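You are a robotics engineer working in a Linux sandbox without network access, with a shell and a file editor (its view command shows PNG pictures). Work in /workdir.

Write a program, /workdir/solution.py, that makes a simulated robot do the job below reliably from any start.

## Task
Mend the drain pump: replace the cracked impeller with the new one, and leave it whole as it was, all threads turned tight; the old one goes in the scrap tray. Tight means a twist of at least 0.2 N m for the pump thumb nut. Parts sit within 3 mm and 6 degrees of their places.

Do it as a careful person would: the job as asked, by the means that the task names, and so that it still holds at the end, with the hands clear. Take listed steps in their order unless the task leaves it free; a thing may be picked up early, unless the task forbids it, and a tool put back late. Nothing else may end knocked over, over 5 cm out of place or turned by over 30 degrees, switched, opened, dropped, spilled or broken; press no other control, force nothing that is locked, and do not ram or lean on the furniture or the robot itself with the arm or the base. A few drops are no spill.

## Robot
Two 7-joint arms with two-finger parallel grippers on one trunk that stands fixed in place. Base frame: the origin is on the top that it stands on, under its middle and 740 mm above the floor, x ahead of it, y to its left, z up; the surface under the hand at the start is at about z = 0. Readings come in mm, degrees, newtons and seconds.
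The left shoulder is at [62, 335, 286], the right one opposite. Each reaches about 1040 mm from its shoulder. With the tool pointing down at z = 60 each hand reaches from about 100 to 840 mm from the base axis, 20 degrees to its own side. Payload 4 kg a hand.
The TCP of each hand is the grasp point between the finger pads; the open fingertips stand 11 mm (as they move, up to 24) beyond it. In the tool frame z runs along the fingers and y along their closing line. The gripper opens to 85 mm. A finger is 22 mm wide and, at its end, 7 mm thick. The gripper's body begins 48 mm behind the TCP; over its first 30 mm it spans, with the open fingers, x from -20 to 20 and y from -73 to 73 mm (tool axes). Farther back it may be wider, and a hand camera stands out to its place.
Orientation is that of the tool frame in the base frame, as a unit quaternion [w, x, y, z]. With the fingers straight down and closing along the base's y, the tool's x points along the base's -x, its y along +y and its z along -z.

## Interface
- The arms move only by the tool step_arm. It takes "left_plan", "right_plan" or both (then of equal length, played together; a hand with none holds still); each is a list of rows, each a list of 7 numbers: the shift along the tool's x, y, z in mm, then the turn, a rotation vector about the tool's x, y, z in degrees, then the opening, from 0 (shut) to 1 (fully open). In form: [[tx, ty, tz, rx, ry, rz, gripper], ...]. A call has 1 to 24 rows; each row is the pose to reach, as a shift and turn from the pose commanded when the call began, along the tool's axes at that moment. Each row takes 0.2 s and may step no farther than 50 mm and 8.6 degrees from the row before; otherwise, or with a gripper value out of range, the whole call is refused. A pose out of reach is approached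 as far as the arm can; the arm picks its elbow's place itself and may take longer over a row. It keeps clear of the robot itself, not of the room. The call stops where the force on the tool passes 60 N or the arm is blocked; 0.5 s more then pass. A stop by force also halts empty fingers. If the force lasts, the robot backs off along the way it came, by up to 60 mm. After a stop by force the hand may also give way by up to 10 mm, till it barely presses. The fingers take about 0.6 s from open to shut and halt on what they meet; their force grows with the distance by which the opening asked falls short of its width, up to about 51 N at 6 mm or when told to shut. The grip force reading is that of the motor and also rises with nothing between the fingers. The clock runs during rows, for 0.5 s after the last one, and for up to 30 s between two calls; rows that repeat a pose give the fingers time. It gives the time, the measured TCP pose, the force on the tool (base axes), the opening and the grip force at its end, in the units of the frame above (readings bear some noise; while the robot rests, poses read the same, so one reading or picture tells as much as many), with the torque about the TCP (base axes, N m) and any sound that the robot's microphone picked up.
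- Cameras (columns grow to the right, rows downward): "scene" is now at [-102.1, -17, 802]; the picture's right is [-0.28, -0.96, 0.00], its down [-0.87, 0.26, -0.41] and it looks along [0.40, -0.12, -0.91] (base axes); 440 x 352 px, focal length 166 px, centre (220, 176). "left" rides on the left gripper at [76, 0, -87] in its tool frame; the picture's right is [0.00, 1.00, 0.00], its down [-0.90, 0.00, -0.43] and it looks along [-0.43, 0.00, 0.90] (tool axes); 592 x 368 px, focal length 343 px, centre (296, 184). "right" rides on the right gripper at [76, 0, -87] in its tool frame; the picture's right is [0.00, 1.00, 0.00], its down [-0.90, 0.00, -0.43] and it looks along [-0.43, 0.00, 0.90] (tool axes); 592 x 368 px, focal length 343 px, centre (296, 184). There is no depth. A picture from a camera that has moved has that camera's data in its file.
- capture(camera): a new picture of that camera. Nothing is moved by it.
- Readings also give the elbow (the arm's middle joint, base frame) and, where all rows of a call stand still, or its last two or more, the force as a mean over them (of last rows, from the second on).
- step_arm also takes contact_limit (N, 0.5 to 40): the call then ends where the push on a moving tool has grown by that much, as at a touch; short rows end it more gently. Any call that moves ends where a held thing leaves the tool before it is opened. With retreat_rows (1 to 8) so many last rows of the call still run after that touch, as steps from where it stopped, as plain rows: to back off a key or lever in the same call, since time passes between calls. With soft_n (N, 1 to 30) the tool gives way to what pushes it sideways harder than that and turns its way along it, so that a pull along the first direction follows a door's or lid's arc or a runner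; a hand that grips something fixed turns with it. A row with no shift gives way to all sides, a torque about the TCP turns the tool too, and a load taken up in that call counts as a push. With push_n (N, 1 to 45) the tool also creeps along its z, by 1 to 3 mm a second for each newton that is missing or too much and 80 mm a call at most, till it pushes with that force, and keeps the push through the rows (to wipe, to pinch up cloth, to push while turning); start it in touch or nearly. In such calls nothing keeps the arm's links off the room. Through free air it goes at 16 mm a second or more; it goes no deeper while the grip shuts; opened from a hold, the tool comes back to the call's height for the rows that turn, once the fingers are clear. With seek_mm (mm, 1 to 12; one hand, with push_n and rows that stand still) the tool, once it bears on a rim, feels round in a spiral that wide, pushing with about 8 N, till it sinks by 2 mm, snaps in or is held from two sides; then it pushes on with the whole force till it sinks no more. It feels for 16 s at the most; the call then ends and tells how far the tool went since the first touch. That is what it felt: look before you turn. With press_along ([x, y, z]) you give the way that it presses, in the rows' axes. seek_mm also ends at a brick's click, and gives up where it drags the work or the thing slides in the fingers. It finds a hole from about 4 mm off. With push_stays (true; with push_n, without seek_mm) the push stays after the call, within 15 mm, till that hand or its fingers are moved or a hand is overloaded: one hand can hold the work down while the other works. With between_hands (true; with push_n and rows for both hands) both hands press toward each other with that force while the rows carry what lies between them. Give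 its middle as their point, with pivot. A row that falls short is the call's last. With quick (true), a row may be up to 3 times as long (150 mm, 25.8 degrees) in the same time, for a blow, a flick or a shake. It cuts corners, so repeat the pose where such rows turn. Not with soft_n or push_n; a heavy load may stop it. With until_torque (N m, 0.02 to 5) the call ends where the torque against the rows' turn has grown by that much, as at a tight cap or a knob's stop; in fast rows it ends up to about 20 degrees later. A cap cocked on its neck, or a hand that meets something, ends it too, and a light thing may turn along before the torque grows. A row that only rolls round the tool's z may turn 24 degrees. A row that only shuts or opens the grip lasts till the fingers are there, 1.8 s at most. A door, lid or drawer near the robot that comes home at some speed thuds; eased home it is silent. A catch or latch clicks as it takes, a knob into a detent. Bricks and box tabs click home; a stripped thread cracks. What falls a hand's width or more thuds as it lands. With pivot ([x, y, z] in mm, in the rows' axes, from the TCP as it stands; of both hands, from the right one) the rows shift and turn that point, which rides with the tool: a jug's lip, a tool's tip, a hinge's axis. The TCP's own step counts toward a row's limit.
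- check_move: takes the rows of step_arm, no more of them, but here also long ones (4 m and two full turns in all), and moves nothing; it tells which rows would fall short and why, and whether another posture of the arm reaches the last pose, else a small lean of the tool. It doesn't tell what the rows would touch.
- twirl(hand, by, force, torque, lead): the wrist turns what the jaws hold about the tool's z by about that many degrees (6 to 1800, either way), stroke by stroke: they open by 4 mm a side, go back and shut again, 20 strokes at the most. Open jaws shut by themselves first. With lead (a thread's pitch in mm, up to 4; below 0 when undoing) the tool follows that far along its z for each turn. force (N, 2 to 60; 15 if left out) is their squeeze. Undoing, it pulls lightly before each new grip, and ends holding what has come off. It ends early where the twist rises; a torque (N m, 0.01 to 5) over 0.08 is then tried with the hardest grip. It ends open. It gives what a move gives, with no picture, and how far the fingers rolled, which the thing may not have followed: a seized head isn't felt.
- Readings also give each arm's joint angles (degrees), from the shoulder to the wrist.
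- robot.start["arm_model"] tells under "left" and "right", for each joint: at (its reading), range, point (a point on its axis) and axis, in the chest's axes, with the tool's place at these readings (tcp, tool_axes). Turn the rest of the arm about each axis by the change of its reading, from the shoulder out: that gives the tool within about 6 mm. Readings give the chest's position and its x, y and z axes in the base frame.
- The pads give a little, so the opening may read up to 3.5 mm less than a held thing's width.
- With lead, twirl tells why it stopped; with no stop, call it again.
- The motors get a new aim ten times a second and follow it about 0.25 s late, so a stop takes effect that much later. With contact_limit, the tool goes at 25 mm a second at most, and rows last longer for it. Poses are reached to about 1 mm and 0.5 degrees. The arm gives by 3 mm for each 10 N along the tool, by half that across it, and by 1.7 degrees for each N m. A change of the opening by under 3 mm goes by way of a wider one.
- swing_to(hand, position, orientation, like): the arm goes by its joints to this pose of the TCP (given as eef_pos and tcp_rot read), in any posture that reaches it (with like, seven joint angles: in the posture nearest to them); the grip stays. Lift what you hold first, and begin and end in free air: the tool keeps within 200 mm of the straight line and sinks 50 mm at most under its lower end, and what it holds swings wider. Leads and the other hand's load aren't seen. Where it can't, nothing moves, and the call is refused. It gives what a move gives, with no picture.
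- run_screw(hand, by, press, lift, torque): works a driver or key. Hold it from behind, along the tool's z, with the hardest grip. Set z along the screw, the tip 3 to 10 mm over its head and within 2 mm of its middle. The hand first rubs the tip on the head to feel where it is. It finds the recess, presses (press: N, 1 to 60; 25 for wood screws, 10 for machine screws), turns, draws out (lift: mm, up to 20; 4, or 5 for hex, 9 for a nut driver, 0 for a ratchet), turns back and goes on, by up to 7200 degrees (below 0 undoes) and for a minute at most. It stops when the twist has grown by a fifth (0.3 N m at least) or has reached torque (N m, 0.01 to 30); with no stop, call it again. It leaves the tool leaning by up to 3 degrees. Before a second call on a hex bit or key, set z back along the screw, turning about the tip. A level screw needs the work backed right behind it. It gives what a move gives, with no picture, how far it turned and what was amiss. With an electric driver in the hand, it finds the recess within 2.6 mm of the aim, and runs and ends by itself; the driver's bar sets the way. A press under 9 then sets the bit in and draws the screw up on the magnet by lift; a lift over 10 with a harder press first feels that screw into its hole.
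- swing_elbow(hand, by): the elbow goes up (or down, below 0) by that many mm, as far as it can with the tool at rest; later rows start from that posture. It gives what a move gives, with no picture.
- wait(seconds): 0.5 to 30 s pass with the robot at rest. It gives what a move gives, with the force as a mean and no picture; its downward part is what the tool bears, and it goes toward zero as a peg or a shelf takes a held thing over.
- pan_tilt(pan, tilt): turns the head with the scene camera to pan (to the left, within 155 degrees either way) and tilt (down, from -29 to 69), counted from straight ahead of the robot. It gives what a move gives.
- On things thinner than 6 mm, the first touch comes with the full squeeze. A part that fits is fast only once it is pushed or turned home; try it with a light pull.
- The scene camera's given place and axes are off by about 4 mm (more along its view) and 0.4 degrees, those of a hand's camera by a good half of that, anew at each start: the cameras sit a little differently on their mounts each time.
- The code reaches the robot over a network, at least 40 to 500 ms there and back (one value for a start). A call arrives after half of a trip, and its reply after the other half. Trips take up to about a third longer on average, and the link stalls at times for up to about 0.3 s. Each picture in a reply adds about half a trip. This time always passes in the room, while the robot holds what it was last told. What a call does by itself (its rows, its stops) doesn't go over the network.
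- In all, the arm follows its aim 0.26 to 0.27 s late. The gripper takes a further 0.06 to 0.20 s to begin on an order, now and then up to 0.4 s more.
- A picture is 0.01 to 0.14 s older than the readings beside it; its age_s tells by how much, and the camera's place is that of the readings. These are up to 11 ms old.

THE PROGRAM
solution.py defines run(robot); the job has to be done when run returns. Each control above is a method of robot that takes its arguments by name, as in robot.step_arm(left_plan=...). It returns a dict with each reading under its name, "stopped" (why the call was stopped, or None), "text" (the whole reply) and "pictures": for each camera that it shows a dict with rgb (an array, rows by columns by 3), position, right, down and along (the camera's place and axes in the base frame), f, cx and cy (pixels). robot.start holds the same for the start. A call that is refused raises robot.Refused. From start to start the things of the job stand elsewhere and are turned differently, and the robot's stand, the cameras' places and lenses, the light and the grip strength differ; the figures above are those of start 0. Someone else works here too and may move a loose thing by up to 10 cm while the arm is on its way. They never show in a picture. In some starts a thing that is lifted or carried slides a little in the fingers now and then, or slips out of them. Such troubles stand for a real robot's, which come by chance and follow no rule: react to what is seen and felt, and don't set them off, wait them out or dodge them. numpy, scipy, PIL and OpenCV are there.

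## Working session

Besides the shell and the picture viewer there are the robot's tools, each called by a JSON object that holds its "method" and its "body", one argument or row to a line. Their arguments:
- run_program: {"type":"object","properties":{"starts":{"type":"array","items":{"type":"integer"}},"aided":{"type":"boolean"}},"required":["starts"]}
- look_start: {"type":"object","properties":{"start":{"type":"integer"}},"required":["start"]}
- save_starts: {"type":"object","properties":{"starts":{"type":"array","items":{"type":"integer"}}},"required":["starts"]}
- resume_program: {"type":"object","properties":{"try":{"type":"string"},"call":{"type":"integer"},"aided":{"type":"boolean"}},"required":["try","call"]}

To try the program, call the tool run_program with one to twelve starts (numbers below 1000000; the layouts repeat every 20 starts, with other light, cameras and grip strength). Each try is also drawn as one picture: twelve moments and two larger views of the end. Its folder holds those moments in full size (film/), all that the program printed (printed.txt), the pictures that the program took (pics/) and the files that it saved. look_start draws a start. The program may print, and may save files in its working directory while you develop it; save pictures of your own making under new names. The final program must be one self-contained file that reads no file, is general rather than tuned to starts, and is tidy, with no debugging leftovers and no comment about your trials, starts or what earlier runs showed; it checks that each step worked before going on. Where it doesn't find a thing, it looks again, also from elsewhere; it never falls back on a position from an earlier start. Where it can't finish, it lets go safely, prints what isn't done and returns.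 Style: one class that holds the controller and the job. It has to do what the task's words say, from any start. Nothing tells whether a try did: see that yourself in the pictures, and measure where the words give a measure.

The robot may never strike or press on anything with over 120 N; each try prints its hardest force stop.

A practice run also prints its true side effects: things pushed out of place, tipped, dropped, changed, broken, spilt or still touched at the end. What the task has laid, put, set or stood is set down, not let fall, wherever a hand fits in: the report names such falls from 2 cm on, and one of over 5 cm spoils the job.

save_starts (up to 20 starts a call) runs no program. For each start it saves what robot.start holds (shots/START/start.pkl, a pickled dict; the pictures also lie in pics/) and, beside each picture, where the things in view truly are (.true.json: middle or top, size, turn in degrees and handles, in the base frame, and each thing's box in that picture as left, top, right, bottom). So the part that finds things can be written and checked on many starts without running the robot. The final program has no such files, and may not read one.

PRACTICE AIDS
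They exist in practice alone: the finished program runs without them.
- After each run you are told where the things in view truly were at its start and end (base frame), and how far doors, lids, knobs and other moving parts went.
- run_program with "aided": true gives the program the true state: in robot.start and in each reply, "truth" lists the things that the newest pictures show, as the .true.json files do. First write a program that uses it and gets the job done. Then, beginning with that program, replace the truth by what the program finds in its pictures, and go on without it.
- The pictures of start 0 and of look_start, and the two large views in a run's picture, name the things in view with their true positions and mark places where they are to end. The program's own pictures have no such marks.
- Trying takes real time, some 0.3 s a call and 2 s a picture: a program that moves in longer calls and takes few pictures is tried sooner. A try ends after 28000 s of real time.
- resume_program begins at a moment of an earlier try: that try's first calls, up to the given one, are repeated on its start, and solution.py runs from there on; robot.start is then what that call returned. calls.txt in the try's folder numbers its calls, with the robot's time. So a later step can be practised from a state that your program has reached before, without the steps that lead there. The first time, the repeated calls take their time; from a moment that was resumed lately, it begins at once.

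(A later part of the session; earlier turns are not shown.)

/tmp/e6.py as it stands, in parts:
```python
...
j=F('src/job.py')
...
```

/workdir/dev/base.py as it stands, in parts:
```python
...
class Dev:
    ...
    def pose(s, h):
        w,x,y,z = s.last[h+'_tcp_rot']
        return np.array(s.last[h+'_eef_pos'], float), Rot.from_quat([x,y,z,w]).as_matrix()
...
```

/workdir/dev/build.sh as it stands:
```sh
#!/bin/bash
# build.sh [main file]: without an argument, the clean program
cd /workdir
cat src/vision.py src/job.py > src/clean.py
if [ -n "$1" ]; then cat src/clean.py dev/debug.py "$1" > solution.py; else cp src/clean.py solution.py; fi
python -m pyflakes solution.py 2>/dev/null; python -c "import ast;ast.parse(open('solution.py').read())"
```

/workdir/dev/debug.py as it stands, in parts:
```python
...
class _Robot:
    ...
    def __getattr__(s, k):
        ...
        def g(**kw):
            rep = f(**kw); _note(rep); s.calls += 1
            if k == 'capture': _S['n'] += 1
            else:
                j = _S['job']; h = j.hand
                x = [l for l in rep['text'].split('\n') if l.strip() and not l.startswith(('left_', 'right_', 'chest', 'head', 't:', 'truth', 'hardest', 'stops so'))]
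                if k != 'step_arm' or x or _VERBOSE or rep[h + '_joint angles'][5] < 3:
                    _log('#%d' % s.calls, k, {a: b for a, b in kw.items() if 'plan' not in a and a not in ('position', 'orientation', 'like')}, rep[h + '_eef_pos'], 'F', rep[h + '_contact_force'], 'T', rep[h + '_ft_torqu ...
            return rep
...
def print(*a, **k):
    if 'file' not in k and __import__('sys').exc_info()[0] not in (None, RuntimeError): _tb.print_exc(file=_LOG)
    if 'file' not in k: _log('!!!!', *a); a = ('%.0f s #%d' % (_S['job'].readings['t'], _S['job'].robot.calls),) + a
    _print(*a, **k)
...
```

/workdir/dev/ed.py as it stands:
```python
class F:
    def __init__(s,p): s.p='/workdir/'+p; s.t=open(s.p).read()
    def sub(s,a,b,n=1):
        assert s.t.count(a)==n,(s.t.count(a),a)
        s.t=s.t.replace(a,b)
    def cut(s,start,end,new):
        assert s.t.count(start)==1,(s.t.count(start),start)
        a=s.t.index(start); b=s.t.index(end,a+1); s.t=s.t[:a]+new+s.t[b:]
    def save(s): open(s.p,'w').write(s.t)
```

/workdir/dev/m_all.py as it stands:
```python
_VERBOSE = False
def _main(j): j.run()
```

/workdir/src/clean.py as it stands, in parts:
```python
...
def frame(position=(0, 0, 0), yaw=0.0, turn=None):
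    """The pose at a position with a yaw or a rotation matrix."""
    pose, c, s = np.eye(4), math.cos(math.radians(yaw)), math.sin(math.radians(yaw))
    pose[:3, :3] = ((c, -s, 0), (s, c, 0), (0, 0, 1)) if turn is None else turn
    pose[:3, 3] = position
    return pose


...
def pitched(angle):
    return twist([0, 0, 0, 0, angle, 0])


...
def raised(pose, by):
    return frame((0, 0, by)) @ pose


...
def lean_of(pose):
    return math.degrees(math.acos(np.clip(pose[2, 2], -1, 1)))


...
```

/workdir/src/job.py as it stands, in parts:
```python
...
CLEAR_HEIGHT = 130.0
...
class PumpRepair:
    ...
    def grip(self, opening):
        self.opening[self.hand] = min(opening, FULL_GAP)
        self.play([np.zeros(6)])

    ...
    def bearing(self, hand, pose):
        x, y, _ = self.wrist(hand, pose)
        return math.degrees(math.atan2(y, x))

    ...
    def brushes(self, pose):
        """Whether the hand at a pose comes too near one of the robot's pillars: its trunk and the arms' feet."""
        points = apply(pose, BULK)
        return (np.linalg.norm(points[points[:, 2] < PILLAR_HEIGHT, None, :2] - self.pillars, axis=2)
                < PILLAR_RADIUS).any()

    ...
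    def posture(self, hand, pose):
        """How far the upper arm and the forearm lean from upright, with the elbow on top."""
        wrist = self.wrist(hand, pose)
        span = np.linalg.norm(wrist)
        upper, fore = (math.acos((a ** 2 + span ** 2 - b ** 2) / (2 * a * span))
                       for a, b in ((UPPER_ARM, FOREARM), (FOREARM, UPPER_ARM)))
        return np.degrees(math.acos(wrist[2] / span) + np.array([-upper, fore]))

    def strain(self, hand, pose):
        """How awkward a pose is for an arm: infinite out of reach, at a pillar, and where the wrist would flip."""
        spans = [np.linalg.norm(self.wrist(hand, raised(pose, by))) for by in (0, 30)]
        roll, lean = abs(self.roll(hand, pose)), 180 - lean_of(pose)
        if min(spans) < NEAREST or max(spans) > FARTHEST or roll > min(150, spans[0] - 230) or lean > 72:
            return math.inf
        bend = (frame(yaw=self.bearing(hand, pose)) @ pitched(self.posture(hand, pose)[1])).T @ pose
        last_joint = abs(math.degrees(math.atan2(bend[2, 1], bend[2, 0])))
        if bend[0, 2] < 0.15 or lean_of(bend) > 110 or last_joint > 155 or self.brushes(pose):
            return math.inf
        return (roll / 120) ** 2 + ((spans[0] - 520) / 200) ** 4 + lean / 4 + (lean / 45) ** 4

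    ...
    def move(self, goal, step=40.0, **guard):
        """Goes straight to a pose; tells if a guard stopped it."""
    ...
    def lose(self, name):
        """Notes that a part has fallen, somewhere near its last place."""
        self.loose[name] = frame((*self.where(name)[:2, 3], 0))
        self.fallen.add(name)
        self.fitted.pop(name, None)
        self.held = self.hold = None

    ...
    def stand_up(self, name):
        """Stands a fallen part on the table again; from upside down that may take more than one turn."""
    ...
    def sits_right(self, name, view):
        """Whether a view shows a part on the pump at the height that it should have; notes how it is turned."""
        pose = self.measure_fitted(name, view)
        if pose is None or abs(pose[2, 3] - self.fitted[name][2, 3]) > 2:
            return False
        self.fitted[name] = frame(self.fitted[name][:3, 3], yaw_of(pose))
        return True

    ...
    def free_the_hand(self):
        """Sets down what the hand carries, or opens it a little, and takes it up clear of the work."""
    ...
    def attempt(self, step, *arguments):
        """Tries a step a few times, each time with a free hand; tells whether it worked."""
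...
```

```bash
cd /workdir && cat > dev/lg.sh <<'E'
#!/bin/bash
# lg.sh run from to : the log between two robot times
awk -v a=$2 -v b=$3 '$1>=a && $1<=b' /workdir/runs/$1/log.txt | sed 's/; the commanded pose is now the measured one//; s/the force on the tool changed by as much as was asked/contact/' | cut -c1-${4:-210}
E
chmod +x dev/lg.sh; dev/lg.sh 031_start12 880 1010 250; grep -n "ease\|lifts\|open\|free place" runs/031_start12/log.txt runs/031_start104/log.txt | cut -c1-150
```

```text
 880.1        #575 step_arm {} [323.4, 121.7, 102.4] F [-0.3, 0.3, 0.8] T 0.0 gap 40.0 q [48, 43, -19, 86, 16, 54, -13] elb [253, -122, 598] ["right joints allow a turn about the tool's z of: [220.0, -220.0]"]
 881.2        pic 71 spot second nut True met 0.93 of 1 [] (324.8 123.0 0.0 y179.9 l0.0) TRUE [325.0, 123.0] z0.0 yaw 10.0 tilt 0 0.1s
 881.2        #577 step_arm {'contact_limit': 8} [324.9, 123.2, 59.8] F [-0.2, 0.6, 0.3] T 0.03 gap 40.0 q [49, 46, -18, 88, 17, 48, -14] elb [265, -105, 577] ["right joints allow a turn about the tool's z of: [220.0, -220.0]"]
 884.4        pic 72 spot second nut False met 0.35 of 2 [0.05] (324.8 123.0 0.0 y179.9 l0.0) TRUE [312.0, 68.0] z-3.0 yaw -8.0 tilt 90 0.1s
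 884.4        > find second nut right #578
 884.4          #579 step_arm {} [325.6, 121.7, 153.4] F [0.7, 0.1, -0.1] T 0.01 gap 40.0 q [48, 39, -20, 83, 14, 61, -11] elb [240, -137, 618] ["right joints allow a turn about the tool's z of: [220.0, -220.0]"]
 886.3          #580 step_arm {} [325.6, 121.7, 153.1] F [-0.9, -0.5, -0.3] T 0.06 gap 85.3 q [48, 39, -20, 83, 14, 61, -11] elb [242, -140, 615] ["right joints allow a turn about the tool's z of: [220.0, -220.0]"]
 887.6          #581 step_arm {} [324.0, 124.3, 261.5] F [-0.5, -0.4, -0.1] T 0.01 gap 85.3 q [43, 23, -23, 90, 12, 54, -9] elb [183, -222, 674] ["right joints allow a turn about the tool's z of: [230.0, -220.0]"]
 888.9          #583 step_arm {} [323.7, 122.4, 259.0] F [-1.1, -1.1, -1.0] T 0.0 gap 85.3 q [26, 38, -48, 75, 14, 73, 72] elb [297, -228, 618] ["right joints allow a turn about the tool's z of: [280.0, -140.0]"]
 892.0          #585 step_arm {} [324.4, 122.6, 260.0] F [-1.2, 0.0, -0.6] T -0.03 gap 85.3 q [69, 31, 1, 76, 15, 74, -92] elb [142, -132, 647] ["right joints allow a turn about the tool's z of: [120.0, -300.0]"]
 897.3          pic 75 examine second nut True met 0.58 of 62 [0.58 0.57 0.56 0.53] (309.6 53.9 17.3 y79.9 l79.0) lean 101 TRUE [312.0, 68.0] z-3.0 yaw -8.0 tilt 90 2.8s
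 897.3  !!!! Trouble: the second nut has fallen over
 897.3  > free_the_hand right #586
 897.3    #587 step_arm {} [324.3, 122.5, 259.9] F [-0.6, -0.6, 0.4] T -0.01 gap 85.3 q [69, 31, 1, 76, 15, 74, -92] elb [144, -129, 651] ["right joints allow a turn about the tool's z of: [120.0, -300.0]"]
 901.3    open (324.3 122.5 259.9 y160.4 l15.0) (324.0 123.0 259.9 y160.4 l15.0)
 901.3    #588 step_arm {} [324.4, 122.5, 259.9] F [-0.1, 0.2, 0.4] T 0.01 gap 85.3 q [69, 31, 1, 76, 15, 74, -92] elb [144, -129, 651] ["right joints allow a turn about the tool's z of: [120.0, -300.0]"]
 902.2  > stand_up second nut right #588
 902.2    > find second nut right #588
 902.2      #589 step_arm {} [308.5, 53.8, 259.1] F [0.3, -0.6, -0.9] T 0.02 gap 85.3 q [41, 14, -20, 102, 6, 49, -5] elb [139, -267, 696] ["right joints allow a turn about the tool's z of: [180.0, -230.0]"]
 905.2      #591 step_arm {} [309.0, 54.1, 261.5] F [0.4, 0.1, 0.5] T -0.01 gap 85.3 q [20, 28, -40, 88, 3, 68, 80] elb [242, -269, 659] ["right joints allow a turn about the tool's z of: [280.0, -150.0]"]
 908.5      #593 step_arm {} [309.3, 54.0, 259.6] F [-1.4, -0.2, -0.9] T -0.06 gap 85.3 q [66, 22, -2, 90, 17, 69, -96] elb [130, -187, 677] ["right joints allow a turn about the tool's z of: [90.0, -310.0]"]
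 913.8      pic 78 examine second nut True met 0.72 of 26 [0.71 0.65 0.64 0.47] (310.3 55.7 12.5 y81.0 l88.6) lean 89 TRUE [312.0, 68.0] z-3.0 yaw -8.0 tilt 90 1.5s
 913.8    free place second nut [342. 114.]
 913.8    righting second nut ('right', '(315.3 87.5 25.7 y-99.0 l45.0)', 'camz -0.71', 25.6, '(489.0 171.0 0.0 y0.0 l0.0)', 'lean 0') 0.1s
 913.8    #595 step_arm {} [309.2, 54.1, 259.9] F [0.7, -0.5, 0.8] T -0.04 gap 85.3 q [66, 22, -2, 90, 17, 69, -96] elb [130, -187, 677] ["right joints allow a turn about the tool's z of: [90.0, -310.0]"]
 916.5    #596 step_arm {} [315.4, 87.2, 153.7] F [-0.8, -0.3, -0.4] T -0.01 gap 85.3 q [41, 36, -28, 90, 19, 58, 7] elb [252, -173, 626] ["right joints allow a turn about the tool's z of: [250.0, -200.0]"]
 920.4    #597 step_arm {} [314.0, 86.4, 154.7] F [-0.2, -0.3, 0.1] T -0.02 gap 85.3 q [68, 66, 10, 38, 6, 118, 21] elb [208, 27, 452] ["right joints allow a turn about the tool's z of: [0.0, 0.0]"]
 923.3    #598 step_arm {'contact_limit': 8} [314.1, 86.3, 154.7] F [0.8, 0.5, 0.1] T 0.01 gap 85.3 q [68, 66, 10, 38, 6, 118, 21] elb [209, 27, 452] ['right hand out of reach, approached as far as the arm can: row 1 (row 1: joint 6 at its end (1 is 
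 924.2  !!!! Trouble: the right hand did not get where it was sent (out of reach)
 924.2  > free_the_hand right #598
 924.2    #599 step_arm {} [314.1, 86.3, 154.7] F [-1.9, -0.1, 0.3] T 0.0 gap 85.3 q [68, 66, 10, 38, 6, 118, 21] elb [209, 27, 452] ["right joints allow a turn about the tool's z of: [200.0, -150.0]"]
 925.1    open (314.1 86.3 154.7 y-98.5 l44.0) (315.0 87.0 154.7 y-98.5 l44.0)
 925.1    #600 step_arm {} [315.8, 87.1, 154.6] F [0.5, -0.1, -0.5] T -0.02 gap 85.3 q [70, 67, 15, 38, 2, 118, 24] elb [200, 28, 454] ["right joints allow a turn about the tool's z of: [200.0, -150.0]"]
 926.0  > stand_up second nut right #600
 926.0    > find second nut right #600
 926.0      #601 step_arm {} [314.9, 86.9, 154.0] F [0.0, -0.4, 0.1] T 0.0 gap 85.3 q [64, 33, 9, 91, -6, 56, 28] elb [166, -127, 640] ["right joints allow a turn about the tool's z of: [250.0, -200.0]"]
 927.9      #602 step_arm {} [309.7, 57.6, 260.5] F [-0.6, -0.3, -1.1] T 0.0 gap 85.3 q [69, 13, 14, 103, -5, 50, 6] elb [101, -242, 695] ["right joints allow a turn about the tool's z of: [220.0, -180.0]"]
 929.8      #603 step_arm {} [309.4, 56.8, 260.1] F [-0.2, 0.5, 1.1] T -0.01 gap 85.3 q [69, 13, 14, 103, -5, 50, 6] elb [101, -242, 695] ["right joints allow a turn about the tool's z of: [220.0, -180.0]"]
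 930.6      #605 step_arm {} [307.8, 56.9, 259.9] F [0.1, 0.5, 0.1] T -0.01 gap 85.3 q [48, 22, 0, 89, -16, 69, 97] elb [173, -214, 673] ["right joints allow a turn about the tool's z of: [310.0, -150.0]"]
 933.8      #607 step_arm {} [309.5, 57.7, 259.1] F [-0.1, 0.0, -0.3] T -0.01 gap 85.3 q [92, 25, 37, 90, 0, 67, -80] elb [63, -147, 666] ["right joints allow a turn about the tool's z of: [120.0, -280.0]"]
 939.1      pic 81 examine second nut True met 0.70 of 22 [0.69 0.61 0.58 0.41] (310.2 55.5 12.8 y81.0 l89.8) lean 90 TRUE [312.0, 68.0] z-3.0 yaw -8.0 tilt 90 1.4s
 939.1    free place second nut [342. 114.]
 939.1    righting second nut ('right', '(315.3 87.3 25.6 y-99.0 l45.0)', 'camz -0.71', 25.6, '(489.0 171.0 0.0 y0.0 l0.0)', 'lean 0') 0.1s
 939.1    #609 step_arm {} [309.5, 57.7, 259.1] F [-0.1, -0.6, -0.1] T -0.03 gap 85.3 q [92, 25, 36, 90, 0, 68, -80] elb [61, -148, 664] ["right joints allow a turn about the tool's z of: [120.0, -280.0]"]
 941.8    #610 step_arm {} [315.3, 86.7, 153.9] F [-1.1, -0.2, 1.5] T 0.05 gap 85.3 q [61, 33, 4, 91, -2, 56, 25] elb [176, -132, 638] ["right joints allow a turn about the tool's z of: [250.0, -200.0]"]
 945.6    #611 step_arm {} [315.4, 86.9, 155.4] F [0.0, -0.3, 0.1] T 0.0 gap 85.3 q [69, 66, 15, 38, 2, 117, 23] elb [201, 30, 455] ["right joints allow a turn about the tool's z of: [200.0, -150.0]"]
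 947.7    #612 step_arm {'contact_limit': 8} [315.1, 86.9, 74.9] F [0.6, 0.5, 0.1] T -0.04 gap 85.3 q [69, 74, 14, 38, 2, 112, 21] elb [207, 42, 403] ["right joints allow a turn about the tool's z of: [210.0, -170.0]"]
 951.6    #613 step_arm {} [315.2, 86.9, 75.1] F [-0.5, -0.2, 0.0] T -0.01 gap 40.1 q [69, 73, 14, 38, 2, 112, 21] elb [207, 42, 403] ["right joints allow a turn about the tool's z of: [210.0, -170.0]"]
 952.9    #614 step_arm {} [314.6, 87.7, 65.6] F [-0.1, -0.3, 0.3] T -0.01 gap 40.1 q [69, 74, 14, 37, 2, 112, 21] elb [210, 44, 402] ["right joints allow a turn about the tool's z of: [210.0, -170.0]"]
 953.8    #615 step_arm {} [315.2, 86.4, 65.4] F [-0.4, -0.3, 0.6] T -0.01 gap 40.1 q [69, 74, 14, 39, 2, 110, 21] elb [208, 45, 402] ["right joints allow a turn about the tool's z of: [210.0, -170.0]"]
 954.7    #616 step_arm {} [315.4, 88.5, 65.9] F [0.5, 0.2, -0.9] T 0.04 gap 40.1 q [69, 74, 14, 38, 1, 111, 21] elb [209, 47, 399] ["right joints allow a turn about the tool's z of: [210.0, -170.0]"]
 955.5    #617 step_arm {'contact_limit': 5.0} [315.0, 86.6, 25.3] F [0.0, 0.4, -0.2] T 0.02 gap 40.1 q [69, 78, 13, 38, 1, 108, 20] elb [212, 52, 375] ["right joints allow a turn about the tool's z of: [210.0, -170.0]"]
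 959.0    #618 step_arm {} [315.3, 86.3, 24.9] F [-0.7, 0.0, 0.8] T -0.01 gap 24.9 q [69, 78, 13, 38, 1, 108, 20] elb [211, 52, 376] ["right joints allow a turn about the tool's z of: [210.0, -170.0]"]
 960.3    pic 82 hold 0 second nut  no fit [-13.51  -0.23  30.59] (310.2 55.5 12.8 y81.0 l89.8) TRUE [312.0, 67.0] z-3.0 yaw -8.0 tilt 90 0.0s
 960.3    #620 step_arm {} [315.7, 87.1, 55.8] F [0.2, -0.4, 0.7] T -0.04 gap 24.9 q [69, 75, 13, 38, 2, 110, 20] elb [210, 47, 395] ["right joints allow a turn about the tool's z of: [210.0, -170.0]"]
 962.3    > put 0 right #620
 962.3      #621 step_arm {} [316.4, 86.6, 139.3] F [0.6, 0.5, -0.1] T 0.03 gap 24.9 q [69, 68, 14, 37, 3, 117, 22] elb [207, 37, 437] ['right hand out of reach, approached as far as the arm can: row 5 (row 5: joint 6 at its end (1 is at the shoulder
 963.9  !!!! Trouble: the right hand did not get where it was sent (out of reach)
 963.9  > free_the_hand right #621
 963.9    free place second nut [354. 237.]
 963.9    > put 0 right #621
 963.9      #622 step_arm {} [316.2, 87.4, 145.5] F [0.8, 1.1, 0.6] T -0.04 gap 24.9 q [69, 68, 14, 37, 3, 117, 22] elb [202, 35, 445] ['right hand out of reach, approached as far as the arm can: row 1 (row 1: joint 6 at its end (1 is at the shoulder
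 964.9  !!!! Trouble: the right hand did not get where it was sent (out of reach)
 964.9  > free_the_hand right #622
 964.9    free place second nut [339. 150.]
 964.9    > put 0 right #622
 964.9      #623 step_arm {} [316.6, 89.4, 154.8] F [-0.1, 0.9, 0.5] T 0.03 gap 24.9 q [69, 67, 14, 37, 3, 118, 23] elb [199, 32, 448] ['right hand out of reach, approached as far as the arm can: row 1 (row 1: joint 6 at its end (1 is at the shoulder
 965.8      #624 step_arm {} [315.8, 87.7, 155.7] F [-0.8, 0.4, -0.4] T 0.04 gap 24.9 q [62, 33, 6, 91, -4, 56, 26] elb [170, -132, 638] ["right joints allow a turn about the tool's z of: [250.0, -200.0]"]
 967.6      #625 step_arm {} [362.9, 131.6, 161.4] F [0.5, -0.9, -1.3] T 0.0 gap 24.9 q [76, 43, 36, 77, -25, 68, -77] elb [137, -54, 592] ["right joints allow a turn about the tool's z of: [120.0, -310.0]"]
 971.7      #626 step_arm {} [363.1, 130.7, 160.9] F [-0.7, 0.0, 0.0] T 0.02 gap 24.9 q [44, 49, 17, 77, -54, 82, -49] elb [296, -117, 558] ["right joints allow a turn about the tool's z of: [130.0, -300.0]"]
 973.6      #627 step_arm {'contact_limit': 8} [362.9, 130.2, 51.5] F [0.2, -0.5, -0.4] T 0.04 gap 24.9 q [43, 59, 15, 79, -57, 75, -40] elb [331, -87, 501] ["right joints allow a turn about the tool's z of: [140.0, -290.0]"]
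 978.9      #628 step_arm {'contact_limit': 8} [363.2, 130.2, 33.9] F [0.2, 0.9, -0.5] T 0.0 gap 24.9 q [42, 61, 15, 79, -58, 73, -39] elb [334, -85, 489] ["right joints allow a turn about the tool's z of: [140.0, -290.0]"]
 980.4      pic 83 hold 2 second nut  no fit [-13.51  -0.23  30.59] (339.3 149.9 21.4 y-39.4 l88.9) TRUE [349.0, 142.0] z5.0 yaw -129.0 tilt 89 0.0s
 980.4      #630 step_arm {} [362.5, 130.5, 29.3] F [0.6, -0.1, -0.6] T -0.03 gap 24.9 q [42, 62, 15, 78, -58, 73, -38] elb [336, -85, 484] ["right joints allow a turn about the tool's z of: [140.0, -290.0]"]
 981.5      #631 step_arm {} [362.6, 130.5, 29.2] F [0.6, -0.5, 0.2] T 0.01 gap 24.9 q [42, 62, 15, 78, -58, 73, -38] elb [336, -85, 484] ["right joints allow a turn about the tool's z of: [140.0, -290.0]"]
 982.4      #632 step_arm {'contact_limit': 5.0} [363.2, 130.7, 25.2] F [-0.1, 0.6, 0.6] T 0.0 gap 24.9 q [42, 62, 14, 78, -58, 73, -38] elb [340, -82, 483] ["right joints allow a turn about the tool's z of: [140.0, -290.0]", "stopped in row 6 (right
 984.3      lower short 12.0 (363.2 130.7 25.2 y141.1 l44.1)
 984.3      #633 step_arm {} [364.6, 129.7, 25.2] F [-0.6, 0.5, 0.0] T 0.0 gap 39.3 q [42, 62, 14, 78, -58, 73, -38] elb [339, -85, 481] ["right joints allow a turn about the tool's z of: [140.0, -290.0]"]
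 985.6      #634 step_arm {} [363.7, 130.8, 59.8] F [1.0, -0.5, 0.0] T 0.03 gap 39.3 q [42, 58, 15, 78, -56, 75, -41] elb [330, -90, 506] ["right joints allow a turn about the tool's z of: [140.0, -290.0]"]
 987.2  > stand_up second nut right #634
 987.2    > find second nut right #634
 987.2      #635 step_arm {} [363.8, 130.6, 154.6] F [0.5, -1.0, -0.2] T 0.03 gap 39.3 q [44, 50, 17, 77, -54, 82, -48] elb [298, -111, 557] ["right joints allow a turn about the tool's z of: [130.0, -300.0]"]
 988.7      #636 step_arm {} [364.0, 130.4, 154.1] F [-0.2, 0.1, 0.3] T -0.04 gap 85.2 q [43, 50, 17, 77, -54, 82, -48] elb [299, -111, 556] ["right joints allow a turn about the tool's z of: [130.0, -300.0]"]
 990.0      #637 step_arm {} [364.8, 129.4, 154.3] F [-0.3, -0.3, -0.4] T -0.01 gap 85.2 q [75, 43, 35, 78, -25, 67, -77] elb [141, -50, 590] ["right joints allow a turn about the tool's z of: [120.0, -310.0]"]
 991.9      #638 step_arm {} [338.4, 150.4, 259.9] F [-0.6, 0.2, 1.2] T 0.02 gap 85.2 q [68, 25, 12, 85, -7, 55, 7] elb [133, -167, 665] ["right joints allow a turn about the tool's z of: [220.0, -220.0]"]
 995.8      #639 step_arm {} [338.3, 150.3, 260.0] F [-0.1, 0.1, 0.6] T 0.02 gap 85.2 q [68, 25, 12, 85, -7, 55, 6] elb [133, -167, 665] ["right joints allow a turn about the tool's z of: [220.0, -220.0]"]
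 996.7      #641 step_arm {} [339.7, 149.7, 260.4] F [0.2, 0.1, 0.1] T -0.01 gap 85.2 q [46, 36, -11, 67, -9, 77, 88] elb [235, -158, 628] ["right joints allow a turn about the tool's z of: [290.0, -130.0]"]
 999.8      #643 step_arm {} [338.2, 150.0, 259.1] F [0.4, -0.4, 0.3] T -0.01 gap 85.2 q [88, 38, 37, 70, -7, 75, -76] elb [80, -72, 617] ["right joints allow a turn about the tool's z of: [130.0, -280.0]"]
1005.2      pic 86 examine second nut True met 0.70 of 20 [0.69 0.67 0.67 0.41] (340.0 149.3 12.6 y-38.0 l88.7) lean 89 TRUE [350.0, 141.0] z-3.0 yaw -128.0 tilt 90 1.3s
1005.2    free place second nut [342. 114.]
1005.2    righting second nut ('right', '(365.3 129.5 25.7 y142.0 l45.0)', 'camz -0.71', 25.6, '(417.0 195.0 0.0 y-0.2 l0.0)', 'lean 0') 0.3s
1005.2    #645 step_arm {} [338.4, 149.9, 259.5] F [-0.5, -0.8, 0.0] T 0.01 gap 85.2 q [87, 38, 37, 70, -7, 75, -75] elb [78, -70, 616] ["right joints allow a turn about the tool's z of: [130.0, -280.0]"]
1007.8    #646 step_arm {} [365.2, 131.0, 154.3] F [-0.4, -0.7, 0.7] T -0.01 gap 85.2 q [74, 43, 34, 77, -24, 67, -76] elb [142, -51, 591] ["right joints allow a turn about the tool's z of: [120.0, -310.0]"]
1009.5    #647 step_arm {} [365.5, 128.7, 154.1] F [-0.4, -0.1, 0.1] T -0.02 gap 85.2 q [41, 50, 13, 76, -52, 82, -48] elb [308, -124, 557] ["right joints allow a turn about the tool's z of: [130.0, -300.0]"]
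runs/031_start12/log.txt:36:  63.7    ease ('first nut', -120) (-120, 30)
runs/031_start12/log.txt:170: 237.8    lifts off True
runs/031_start12/log.txt:173: 239.8    free place first nut [357. 201.]
runs/031_start12/log.txt:207: 280.7    ease ('second nut', -90) (-90, 90)
runs/031_start12/log.txt:311: 429.5    lifts off True
runs/031_start12/log.txt:314: 431.7    free place second nut [324. 123.]
runs/031_start12/log.txt:343: 466.1    free place cover [435. 123.]
runs/031_start12/log.txt:414: 543.6    free place new impeller [420.   9.]
runs/031_start12/log.txt:716: 901.3    open (324.3 122.5 259.9 y160.4 l15.0) (324.0 123.0 259.9 y160.4 l15.0)
runs/031_start12/log.txt:724: 913.8    free place second nut [342. 114.]
runs/031_start12/log.txt:733: 925.1    open (314.1 86.3 154.7 y-98.5 l44.0) (315.0 87.0 154.7 y-98.5 l44.0)
runs/031_start12/log.txt:743: 939.1    free place second nut [342. 114.]
runs/031_start12/log.txt:761: 963.9    free place second nut [354. 237.]
runs/031_start12/log.txt:766: 964.9    free place second nut [339. 150.]
runs/031_start12/log.txt:791:1005.2    free place second nut [342. 114.]
runs/031_start104/log.txt:43:  65.4    ease ('first nut', -75) (-75, 105)
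runs/031_start104/log.txt:150: 206.5    lifts off True
runs/031_start104/log.txt:153: 208.3    free place first nut [ 285. -180.]
runs/031_start104/log.txt:182: 244.2    ease ('second nut', -90) (-90, 90)
runs/031_start104/log.txt:287: 386.6    lifts off True
runs/031_start104/log.txt:290: 388.4    free place second nut [294. -81.]
runs/031_start104/log.txt:319: 422.1    free place cover [276.  30.]
```

```bash
cd /workdir/dev && cat > e16.py <<'E'
from ed import F
f=F('src/job.py')
f.cut('''        bend = (frame(yaw=self.bearing(hand, pose))''','''        return (roll / 120) ** 2''','''        for stage in (pose, raised(pose, max(0, CLEAR_HEIGHT + 30 - pose[2, 3]))):
            bend = (frame(yaw=self.bearing(hand, stage)) @ pitched(self.posture(hand, stage)[1])).T @ stage
            last_joint = abs(math.degrees(math.atan2(bend[2, 1], bend[2, 0])))
            if bend[0, 2] < 0.15 or lean_of(bend) > 112 or last_joint > 155:
                return math.inf
''')
f.sub('''roll > min(150, spans[0] - 230) or lean > 72:
            return math.inf
''','''roll > min(150, spans[0] - 230) or lean > 72:
            return math.inf
        if self.brushes(pose):
            return math.inf
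''')
f.sub('''        span = np.linalg.norm(wrist)
        upper, fore = (math.acos((a ** 2 + span ** 2 - b ** 2) / (2 * a * span))''','''        span = np.linalg.norm(wrist)
        upper, fore = (math.acos(min((a ** 2 + span ** 2 - b ** 2) / (2 * a * span), 1))''')
f.save()
f=F('dev/debug.py')
f.sub("""'hardest', 'stops so'))]""","""'hardest', 'stops so')) and 'joints allow' not in l]""")
f.save()
E
PYTHONPATH=. python e16.py && cd .. && dev/build.sh dev/m_all.py && dev/lg.sh 031_start12 1010 1300 200 | grep -v "joints allow\|advance" | head -50; cd dev;  OMP_NUM_THREADS=1 timeout 500 python t12.py "(12,4,11,0)" "(('first nut',90),('first nut',70),('second nut',90),('first nut',180),('new impeller',180),('cover',90))"
```

```text
1022.2    pic 87 hold 0 second nut  no fit [-13.55  -0.23  32.35] (340.0 149.3 12.6 y-38.0 l88.7) TRUE [350.0, 142.0] z-3.0 yaw -128.0 tilt 90 0.0s
1024.1    > put 0 right #654
1031.5      #659 swing_elbow {'hand': 'right', 'by': 150} [404.2, 195.3, 162.6] F [-0.1, 0.5, -0.8] T 0.03 gap 25.3 q [87, 45, 19, 85, 42, 46, -104] elb [79, -29, 580] ['right hand out of reach, appro
1040.2      pic 88 hold 2 second nut  no fit [-13.55  -0.23  32.35] (417.8 195.9 8.4 y-0.2 l0.1) TRUE [417.0, 196.0] z8.0 yaw -72.0 tilt 1 0.0s
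1045.1      lower short 11.7 (405.1 194.8 32.4 y-179.9 l43.9)
1047.9    > find second nut right #668
1064.7      pic 91 examine second nut True met 0.86 of 4 [0.85 0.58 0.57] (417.2 194.9 0.0 y108.0 l0.0) lean 0 TRUE [417.0, 195.0] z0.0 yaw -72.0 tilt 0 0.6s
1064.7  > fasten second nut right #678
1064.7    > fit second nut right #678
1064.7      > pick second nut right #678
1073.3        pic 92 spot second nut True met 0.89 of 1 [] (417.6 195.1 0.0 y108.0 l0.0) TRUE [417.0, 195.0] z0.0 yaw -72.0 tilt 0 0.1s
1076.6        pic 93 spot second nut True met 0.84 of 2 [0.83] (417.1 194.9 0.0 y108.0 l0.0) TRUE [417.0, 195.0] z0.0 yaw -72.0 tilt 0 0.1s
1081.2        lower short 1.2 (417.9 194.4 33.7 y-132.4 l0.0)
1082.3        pic 94 hold 0 second nut  met 0.66 of 1 [] [-1.37  0.08 34.  ] (417.3 194.5 0.0 y108.0 l0.0) TRUE [418.0, 195.0] z0.0 yaw -72.0 tilt 0 0.0s
1084.3      > put pump 6 right #690
1087.9        pic 95 hold 2 second nut  met 0.67 of 4 [0.63 0.62 0.6 ] [-1.37 -0.16 35.16] (211.9 168.9 129.5 y129.6 l0.3) TRUE [212.0, 169.0] z130.0 yaw -51.0 tilt 0 0.1s
1087.9        pic 95 spot pump True met 0.74 of 3 [0.57 0.55] (204.9 218.0 0.0 y-80.8 l0.0) TRUE [205.0, 218.0] z0.0 yaw -81.0 tilt 0 0.3s
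1090.9        lower short 1.0 (212.3 171.8 128.2 y-111.3 l0.2)
1090.9        pic 96 hold 2 second nut  met 0.63 of 4 [0.59 0.51 0.43] [-1.37 -0.01 33.62] (211.9 170.5 94.6 y129.0 l0.1) TRUE [212.0, 171.0] z95.0 yaw -51.0 tilt 0 0.1s
1090.9        pic 96 spot pump True met 0.67 of 3 [0.49 0.48] (204.9 217.5 0.0 y-80.7 l0.0) TRUE [205.0, 218.0] z0.0 yaw -81.0 tilt 0 0.3s
1097.1        lower short 6.2 (212.4 171.3 111.8 y-110.8 l0.1)
1099.9      pic 97 spot pump True met 0.70 of 3 [0.54 0.49] (204.9 217.4 0.0 y-80.9 l0.0) TRUE [205.0, 218.0] z0.0 yaw -81.0 tilt 0 0.3s
1099.9      pic 97 fitted second nut met 0.79 of 1 [] (47.9 -0.2 77.1 y-150.0 l0.0) TRUE [212.0, 170.0] z78.0 yaw -51.0 tilt 0
1104.8    pic 98 spot pump True met 0.70 of 3 [0.45 0.36] (205.0 217.7 0.0 y-81.1 l0.0) TRUE [205.0, 218.0] z0.0 yaw -81.0 tilt 0 0.3s
1107.9    pic 99 spot pump True met 0.67 of 3 [0.41 0.4 ] (205.3 217.7 0.0 y-81.0 l0.0) TRUE [205.0, 218.0] z0.0 yaw -81.0 tilt 0 0.4s
1146.4    pic 100 spot pump True met 0.60 of 3 [0.37 0.35] (205.9 216.6 0.0 y-80.5 l0.0) TRUE [206.0, 217.0] z0.0 yaw -80.0 tilt 0 0.3s
1179.5    pic 101 spot pump True met 0.62 of 3 [0.45 0.33] (206.9 215.6 0.0 y-81.2 l0.0) TRUE [207.0, 216.0] z0.0 yaw -81.0 tilt 0 0.3s
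1212.3    pic 102 spot pump True met 0.61 of 3 [0.49 0.22] (206.7 214.5 0.0 y-82.3 l0.0) TRUE [206.0, 215.0] z0.0 yaw -82.0 tilt 0 0.3s
1246.2    pic 103 spot pump True met 0.60 of 3 [0.39 0.34] (207.7 213.4 0.0 y-82.3 l0.0) TRUE [207.0, 214.0] z0.0 yaw -82.0 tilt 0 0.3s
1254.5    pic 104 spot pump True met 0.71 of 3 [0.53 0.49] (208.0 212.4 0.0 y-82.4 l0.0) TRUE [208.0, 213.0] z0.0 yaw -82.0 tilt 0 0.3s
1266.9    tighten ('second nut', 0.36) True turned 25.9 (214.0 164.8 110.6 y-97.5 l0.1) nut rel 7 z 84.0 motor [208.0, 213.0, 42.0] -82.0
1269.7    pic 105 spot pump True met 0.69 of 3 [0.5 0.5] (207.8 212.4 0.0 y-82.1 l0.0) TRUE [208.0, 213.0] z0.0 yaw -82.0 tilt 0 0.3s
1277.4    tighten ('second nut', 0.28) True turned 1.1 (215.0 164.3 112.0 y-72.8 l0.4) nut rel 5 z 84.0 motor [207.0, 213.0, 42.0] -81.0
1280.3    pic 106 spot pump True met 0.73 of 3 [0.62 0.56] (207.5 212.6 0.0 y-81.3 l0.0) TRUE [207.0, 213.0] z0.0 yaw -81.0 tilt 0 0.3s
1280.3    pic 106 fitted second nut met 0.82 of 1 [] (48.0 0.1 70.3 y-0.0 l0.0) TRUE [214.0, 166.0] z72.0 yaw -76.0 tilt 0
1280.3  STEP ('right',) #815
1283.2  #818 swing_to {'hand': 'right'} [328.9, -219.1, 725.4] F [-0.5, -0.2, 0.3] T 0.0 gap 31.4 q [24, -16, 2, 52, -1, 99, 1] elb [-44, -379, 692] 
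1286.3  !!!! The pump is mended.
1286.3  !!!! END real 1242 s, cpu 49 s, pics 106 calls 818
12 first nut     90 at  283  139 pump 105 wall 246: [l w26 t-35 r-44 > t55 r-91 l0] 0s
12 first nut     70 at  327  151 pump 133 wall 201: [r w26 t-20 r23 > t50 r-77 l0] 0s
12 second nut    90 at  273  114 pump 119 wall 255: [r w26 t-35 r-31 > t55 r-83 l0] 0s
12 new impeller 180 at  323  183 pump 117 wall 207: [r w40 t-45 r-75 > t68 r-114 l67] 0s
12 first nut    180 at   95  142 pump 138 wall 432: [r w15 t-45 r36 > t45 r-80 l90] [l w26 t-20 r14 > t70 r106 l0] 4s
12 cover         90 at  105  176 pump 114 wall 425: [r w26 t20 r123 > t-48 r1 l23] 0s
 4 first nut     90 at  248  -41 pump 120 wall 165: [l w26 t-35 r30 > t55 r85 l0] 0s
 4 first nut     70 at  108 -280 pump 170 wall 296: [l w30 t-25 r103 > t-25 r2 l70] [l w26 t35 r119 > t-35 r-4 l0] 0s
 4 second nut    90 at  176 -228 pump 114 wall 255: [l w26 t-0 r-15 > t0 r-3 l90] [r w26 t-45 r52 > t45 r-78 l0] 1s
 4 new impeller 180 at  104 -188 pump  88 wall 322: [l w40 t-45 r-66 > t68 r115 l67] 0s
 4 first nut    180 at  220  -42 pump  99 wall 195: [l w15 t-45 r21 > t45 r118 l90] [l w26 t-20 r72 > t70 r116 l0] 5s
 4 cover         90 at  170  116 pump 233 wall 243: [l w26 t-45 r-21 > t45 r80 l0] 0s
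11 first nut     90 at  337  -44 pump 102 wall 189: [l w15 t0 r-43 > t-0 r-19 l90] [l w26 t-20 r-15 > t70 r-140 l0] 1s
11 first nut     70 at  409 -252 pump 121 wall 117: [r w26 t-20 r-61 > t50 r91 l0] 0s
11 second nut    90 at  448  -19 pump 129 wall  78: [l w26 t0 r-22 > t0 r7 l90] [r w26 t-45 r-69 > t45 r-66 l0] 2s
11 new impeller 180 at  282 -118 pump 107 wall 243: [l w40 t-45 r-78 > t68 r124 l67] 0s
11 first nut    180 at  285 -187 pump 116 wall 240: [r w15 t-45 r46 > t45 r-82 l90] [r w26 t-35 r-42 > t55 r93 l0] 3s
11 cover         90 at  411 -319 pump 188 wall 118: [r w26 t0 r2 > t45 r-93 l45] 0s
 0 first nut     90 at  199   44 pump  65 wall 219: [r w30 t-25 r61 > t-25 r-29 l90] [r w26 t-20 r20 > t70 r-89 l0] 0s
 0 first nut     70 at  288   90 pump  89 wall 129: [r w26 t-20 r-8 > t50 r-83 l0] 0s
 0 second nut    90 at  337   27 pump  86 wall  81: [r w26 t0 r91 > t-0 r2 l90] [l w26 t-20 r-71 > t70 r115 l0] 1s
 0 first nut    180 at  166  340 pump 343 wall 225: [r w15 t60 r84 > t-30 r13 l90] [l w26 t-35 r-41 > t55 r83 l0] 1s
 0 new impeller 180 at  188   -9 pump  67 wall 228: [l w40 t-45 r-47 > t68 r113 l67] 0s
 0 cover         90 at  173 -124 pump 155 wall 243: [l w26 t-45 r-66 > t45 r80 l0] 1s
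```

```bash
cd /workdir/dev && cat > e17.py <<'E'
from ed import F
f=F('src/job.py')
f.sub('''        if pose is None or abs(pose[2, 3] - self.fitted[name][2, 3]) > 2:''','''        if pose is None or not -3.5 < pose[2, 3] - self.fitted[name][2, 3] < 2:''')
f.save()
E
PYTHONPATH=. python e17.py; cd ..; grep STEP runs/031_start104/log.txt; cat > dev/m_back.py <<'E'
_VERBOSE = False
_FROM = ('031_start104', CALL)
def _let_fall(j, name, up=0):
    if up: j.move(raised(j.tool, up))
    j.lose(name); j.grip(45)
    j.free_the_hand()
    print(name, 'recovered', j.attempt(lambda: name in j.fallen and j.stand_up(name)), name in j.fitted)
def _main(j):
    j.attempt(j.fit, 'first nut')
    j.attempt(j.unscrew, 'first nut'); _let_fall(j, 'first nut', -15)
    print(j.attempt(j.take_off, 'first nut'))
    j.attempt(j.pick, 'cover', []); _let_fall(j, 'cover', -8)
    print(j.attempt(j.take_off, 'cover'))
    j.attempt(j.pick, 'new impeller', []); _let_fall(j, 'new impeller', -5)
    print(j.attempt(j.fit, 'new impeller'))
    j.attempt(j.pick, 'new impeller', []); _let_fall(j, 'new impeller', 20)
    print(j.attempt(j.fit, 'new impeller'))
    print(j.attempt(j.fit, 'cover'))
    j.attempt(j.pick, 'cover', []); _let_fall(j, 'cover', 20)
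    print(j.attempt(j.fit, 'cover'))
    j.attempt(j.park, j.hand)
E
C=$(grep "STEP ('first nut',)" runs/031_start104/log.txt | tail -1 | sed 's/.*#//'); sed -i "s/CALL/$C/" dev/m_back.py; echo $C; dev/build.sh dev/m_back.py
```

```text
   0.0  STEP () #0
  41.2  STEP ('first nut',) #18
 225.6  STEP ('second nut',) #141
 405.2  STEP ('cover',) #257
 439.7  STEP ('cracked impeller',) #281
 475.5  STEP ('new impeller',) #307
 521.2  STEP ('cover',) #340
 557.5  STEP ('first nut',) #365
 764.0  STEP ('second nut',) #506
 963.9  STEP ('left',) #644
365
```

{"method": "resume_program", "body": {
  "try": "031_start104",
  "call": 365,
  "aided": true
}}

```text
start 104: the program ran to its end; ended at 1292 s after 449 calls; force stops 0; side effects: none; picture: runs/032_start104/film.png
truly, at the start (base frame, mm): drain pump motor middle [154.0, -116.0, 42.0], turned -70.0 degrees; new impeller middle [161.0, 37.0, 9.0], turned 153.0 degrees; pump cover middle [139.0, -121.0, 82.0], turned -70.0 degrees; pump thumb nut middle [137.0, -71.0, 84.0], turned -70.0 degrees; pump thumb nut middle [170.0, -161.0, 84.0], turned -70.0 degrees; pmp scrap top [249.0, -317.0, 4.0], turned -83.0 degrees; drain pump leaflet middle [504.0, -18.0, 133.0], turned -85.0 degrees; red tea towel middle [280.0, -535.0, 21.0], its own corners [[154.0, -539.0, 1.0], [245.0, -585.0, 1.0], [419.0, -485.0, 1.0], [310.0, -582.0, 23.0]], 19% lying open; scrap tray middle [249.0, -317.0, 7.0], turned -83.0 degrees
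truly, at the end (base frame, mm): drain pump motor middle [148.0, -115.0, 42.0], turned -66.0 degrees; new impeller middle [148.0, -115.0, 69.0], turned -66.0 degrees; pump cover middle [134.0, -121.0, 82.0], turned -67.0 degrees; pump thumb nut middle [288.0, -171.0, 12.0], turned -178.0 degrees; pump thumb nut middle [294.0, -81.0, 12.0], turned 62.0 degrees; cracked impeller middle [251.0, -319.0, 13.0], turned -24.0 degrees; pmp scrap top [249.0, -317.0, 4.0], turned -83.0 degrees
654 s #440 first nut recovered True True
707 s #481 True
741 s #505 cover recovered True True
800 s #525 True
862 s #557 Trouble: the fingers did not get hold of the new impeller
889 s #572 Trouble: the fingers did not get hold of the new impeller
917 s #589 Trouble: the fingers did not get hold of the new impeller
948 s #606 Trouble: the fingers did not get hold of the new impeller
981 s #624 Trouble: the fingers did not get hold of the new impeller
1045 s #664 new impeller recovered True False
1090 s #689 True
1169 s #739 new impeller recovered True False
1215 s #765 True
1252 s #790 True
1282 s #812 cover recovered True True
1282 s #812 True
1292 s #814 END real 723 s, cpu 211 s, pics 89 calls 814
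```

```bash
cd /workdir && dev/lg.sh 032_start104 0 9999 200 | grep -v "spot\|lower short\|> find\|> pick\|> put\|contact_limit\|hold " | head -90
```

```text
 557.5  STEP ('first nut',) #365
 557.5  > fit first nut left #365
 589.4    pic 6 fitted first nut met 0.74 of 1 [] (-48.0 -0.1 78.7 y-120.0 l0.0) TRUE [128.0, -72.0] z78.0 yaw 28.0 tilt 0
 589.4  STEP ('first nut',) #389
 611.0  ease ('first nut', -75) (-75, 105)
 619.3  advance -180 z 78.0 (128.8 -70.9 111.6 y-155.8 l0.1) gf 15.5 elb [-18, 107, 637] nut rel 214 z 90.0 motor [149.0, -115.0, 42.0] -66.0
 621.7  #418 wait {'seconds': 0.5} [128.8, -71.1, 115.3] F [0.3, 1.4, -0.3] T 0.03 gap 26.2 q [110, 33, 44, 111, -31, 49, -74] elb [-14, 108, 634] 
 624.0  lifts off True
 627.9  > free_the_hand left #423
 629.7    open (129.2 -70.9 153.6 y-155.7 l0.5) (204.0 -108.0 153.6 y-155.7 l0.5)
 631.0  STEP () #426
 631.0  > stand_up first nut left #426
 632.2      open (203.4 -108.4 153.6 y-155.8 l0.5) (204.0 -108.0 153.6 y-155.8 l0.5)
 633.0      open (129.0 -72.0 260.0 y99.2 l15.0) (204.0 -108.0 260.0 y99.2 l15.0)
 638.4      open (129.5 -71.8 259.7 y99.2 l15.0) (204.0 -108.0 259.7 y99.2 l15.0)
 639.8      open (129.0 -72.0 260.0 y-160.8 l15.0) (204.0 -108.0 260.0 y-160.8 l15.0)
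 644.5      open (130.3 -72.7 262.4 y-160.8 l14.9) (204.0 -108.0 262.4 y-160.8 l14.9)
 645.9      open (129.0 -72.0 260.0 y19.2 l15.0) (204.0 -108.0 260.0 y19.2 l15.0)
 653.6      pic 13 examine first nut True met 0.68 of 8 [0.68 0.67 0.65 0.64] (129.7 -71.3 77.6 y-120.0 l2.2) lean 2 TRUE [129.0, -71.0] z78.0 yaw 146.0 tilt 0 0.8s
 653.6  !!!! first nut recovered True True
 653.6  STEP ('first nut',) #440
 653.6  > take_off first nut left #440
 674.0    ease ('first nut', -75) (-75, 105)
 682.8    advance -180 z 78.0 (129.1 -70.9 111.4 y-155.5 l0.1) gf 16.6 elb [4, 115, 644] nut rel 332 z 90.0 motor [149.0, -114.0, 42.0] -66.0
 685.2    #467 wait {'seconds': 0.5} [128.6, -71.1, 114.3] F [0.4, 0.9, -0.7] T 0.01 gap 25.9 q [106, 31, 37, 111, -26, 46, -79] elb [6, 117, 642] 
 687.7    lifts off True
 689.5    free place first nut [ 288. -171.]
 706.8  !!!! True
 706.8  STEP ('cover', []) #481
 725.4  > free_the_hand left #495
 727.2    open (149.6 -116.2 155.2 y24.2 l0.3) (186.0 -138.0 155.2 y24.2 l0.3)
 728.2  STEP () #498
 728.2  > stand_up cover left #498
 740.8      pic 24 examine cover True met 0.49 of 108 [0.49 0.48 0.48 0.48] (148.7 -114.8 58.7 y-65.7 l0.3) lean 0 TRUE [135.0, -121.0] z58.0 yaw -66.0 tilt 0 135.0s
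 740.8  !!!! cover recovered True True
 740.8  STEP ('cover',) #505
 740.8  > take_off cover left #505
 784.0    free place cover [264.  27.]
 800.1  !!!! True
 800.1  STEP ('new impeller', []) #525
 804.4    pic 29 fitted new impeller met 0.61 of 3 [0.61 0.45] (0.0 -0.0 60.1 y90.0 l0.0) TRUE [149.0, -115.0] z60.0 yaw 114.0 tilt 0
 807.7    pic 30 fitted new impeller met 0.58 of 3 [0.58 0.41] (-0.0 -0.1 60.2 y89.7 l0.0) TRUE [149.0, -115.0] z60.0 yaw 114.0 tilt 0
 818.1  > free_the_hand left #540
 820.1    open (148.7 -114.0 155.1 y69.7 l0.4) (189.0 -132.0 155.1 y69.7 l0.4)
 821.1  STEP () #543
 821.1  > stand_up new impeller left #543
 832.7      pic 34 examine new impeller True met 0.67 of 70 [0.66 0.65 0.65 0.64] (148.0 -114.4 64.5 y116.8 l3.4) lean 177 TRUE [148.0, -114.0] z60.0 yaw 116.0 tilt 0 16.1s
 832.7    free place new impeller [ 363. -129.]
 832.7    righting new impeller ('left', '(148.0 -113.8 69.9 y90.0 l0.0)', 'camz -0.00', np.float64(40.0), '(363.0 -129.0 18.4 y146.8 l3.4)', 'lean 177') 0.6s
 861.7  > free_the_hand left #557
 864.1    open (148.7 -113.8 154.9 y90.2 l0.1) (189.0 -132.0 154.9 y90.2 l0.1)
 865.1  > stand_up new impeller left #560
 875.7      pic 37 examine new impeller True met 0.67 of 6 [0.61 0.56 0.52 0.43] (147.9 -114.5 64.5 y98.6 l2.9) lean 177 TRUE [148.0, -114.0] z60.0 yaw 116.0 tilt 0 1.1s
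 875.7    free place new impeller [ 363. -129.]
 875.7    righting new impeller ('left', '(147.8 -114.1 70.0 y120.0 l0.0)', 'camz -0.00', np.float64(40.1), '(363.0 -129.0 18.3 y98.6 l2.9)', 'lean 177') 0.6s
 888.7  > free_the_hand left #572
 891.1    open (147.5 -113.4 154.7 y119.7 l0.3) (189.0 -132.0 154.7 y119.7 l0.3)
 892.2  > stand_up new impeller left #575
 903.7      pic 40 examine new impeller True met 0.64 of 8 [0.6  0.54 0.53 0.47] (148.2 -114.2 64.5 y127.5 l3.8) lean 176 TRUE [148.0, -114.0] z60.0 yaw 116.0 tilt 0 1.1s
 903.7    free place new impeller [ 363. -129.]
 903.7    righting new impeller ('left', '(148.4 -113.7 69.9 y60.0 l0.0)', 'camz -0.00', np.float64(40.0), '(363.0 -129.0 18.4 y-172.5 l3.8)', 'lean 176') 0.6s
 916.8  > free_the_hand left #589
 919.2    open (148.9 -113.0 155.2 y60.0 l0.3) (189.0 -132.0 155.2 y60.0 l0.3)
 920.2  > stand_up new impeller left #592
 931.8      pic 43 examine new impeller True met 0.63 of 24 [0.59 0.59 0.57 0.56] (147.9 -114.6 65.1 y24.0 l2.1) lean 178 TRUE [148.0, -114.0] z60.0 yaw 116.0 tilt 0 2.4s
 931.8    free place new impeller [ 363. -129.]
 931.8    righting new impeller ('left', '(147.6 -114.4 70.6 y150.0 l0.0)', 'camz -0.00', np.float64(40.0), '(363.0 -129.0 18.2 y-6.0 l2.1)', 'lean 178') 0.7s
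 948.5  > free_the_hand left #606
 951.0    open (148.8 -113.4 154.1 y150.0 l0.1) (189.0 -132.0 154.1 y150.0 l0.1)
 952.0  > stand_up new impeller left #609
 963.9      pic 46 examine new impeller True met 0.68 of 6 [0.64 0.61 0.55 0.44] (147.9 -114.4 64.4 y16.8 l2.9) lean 177 TRUE [148.0, -114.0] z60.0 yaw 116.0 tilt 0 1.0s
 963.9    free place new impeller [ 363. -129.]
 963.9    righting new impeller ('left', '(147.8 -114.3 69.9 y180.0 l0.0)', 'camz -0.00', np.float64(40.1), '(372.0 -240.0 18.3 y-43.2 l2.9)', 'lean 177') 0.8s
 980.9  > free_the_hand left #624
 983.3    open (146.4 -113.8 155.0 y179.9 l0.3) (189.0 -132.0 155.0 y179.9 l0.3)
 984.3  > stand_up new impeller left #627
 997.0      pic 49 examine new impeller True met 0.76 of 4 [0.75 0.67 0.61] (147.9 -114.7 66.7 y178.9 l3.9) lean 176 TRUE [148.0, -114.0] z60.0 yaw 116.0 tilt 0 1.0s
 997.0    free place new impeller [ 363. -129.]
 997.0    righting new impeller ('left', '(148.0 -114.6 81.1 y30.0 l0.0)', 'camz -0.00', np.float64(40.0), '(363.0 -129.0 18.4 y-91.1 l3.9)', 'lean 176') 0.8s
1037.5      #661 swing_elbow {'hand': 'left', 'by': 150} [364.0, -129.6, 260.0] F [1.1, 0.1, 0.5] T 0.02 gap 85.4 q [79, 36, 27, 70, -1, 75, -80] elb [112, 89, 628] ['left hand out of reach, approache
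1045.2      pic 54 examine new impeller True met 0.69 of 92 [0.69 0.67 0.66 0.66] (363.0 -128.9 0.0 y24.8 l0.0) lean 0 TRUE [363.0, -129.0] z0.0 yaw -155.0 tilt 0 10.8s
1045.2  !!!! new impeller recovered True False
1045.2  STEP ('new impeller',) #664
1045.2  > fit new impeller left #664
1090.5    pic 60 fitted new impeller met 0.59 of 3 [0.58 0.43] (0.1 0.1 60.6 y90.2 l0.0) TRUE [148.0, -114.0] z60.0 yaw -156.0 tilt 0
1090.5  !!!! True
1090.5  STEP ('new impeller', []) #689
1095.4    pic 61 fitted new impeller met 0.62 of 3 [0.62 0.47] (-0.1 -0.0 61.2 y90.4 l0.0) TRUE [148.0, -114.0] z60.0 yaw -156.0 tilt 0
1098.6    pic 62 fitted new impeller met 0.56 of 3 [0.56 0.42] (-0.0 -0.0 60.8 y90.5 l0.0) TRUE [148.0, -114.0] z60.0 yaw -156.0 tilt 0
1107.9  > free_the_hand left #702
```

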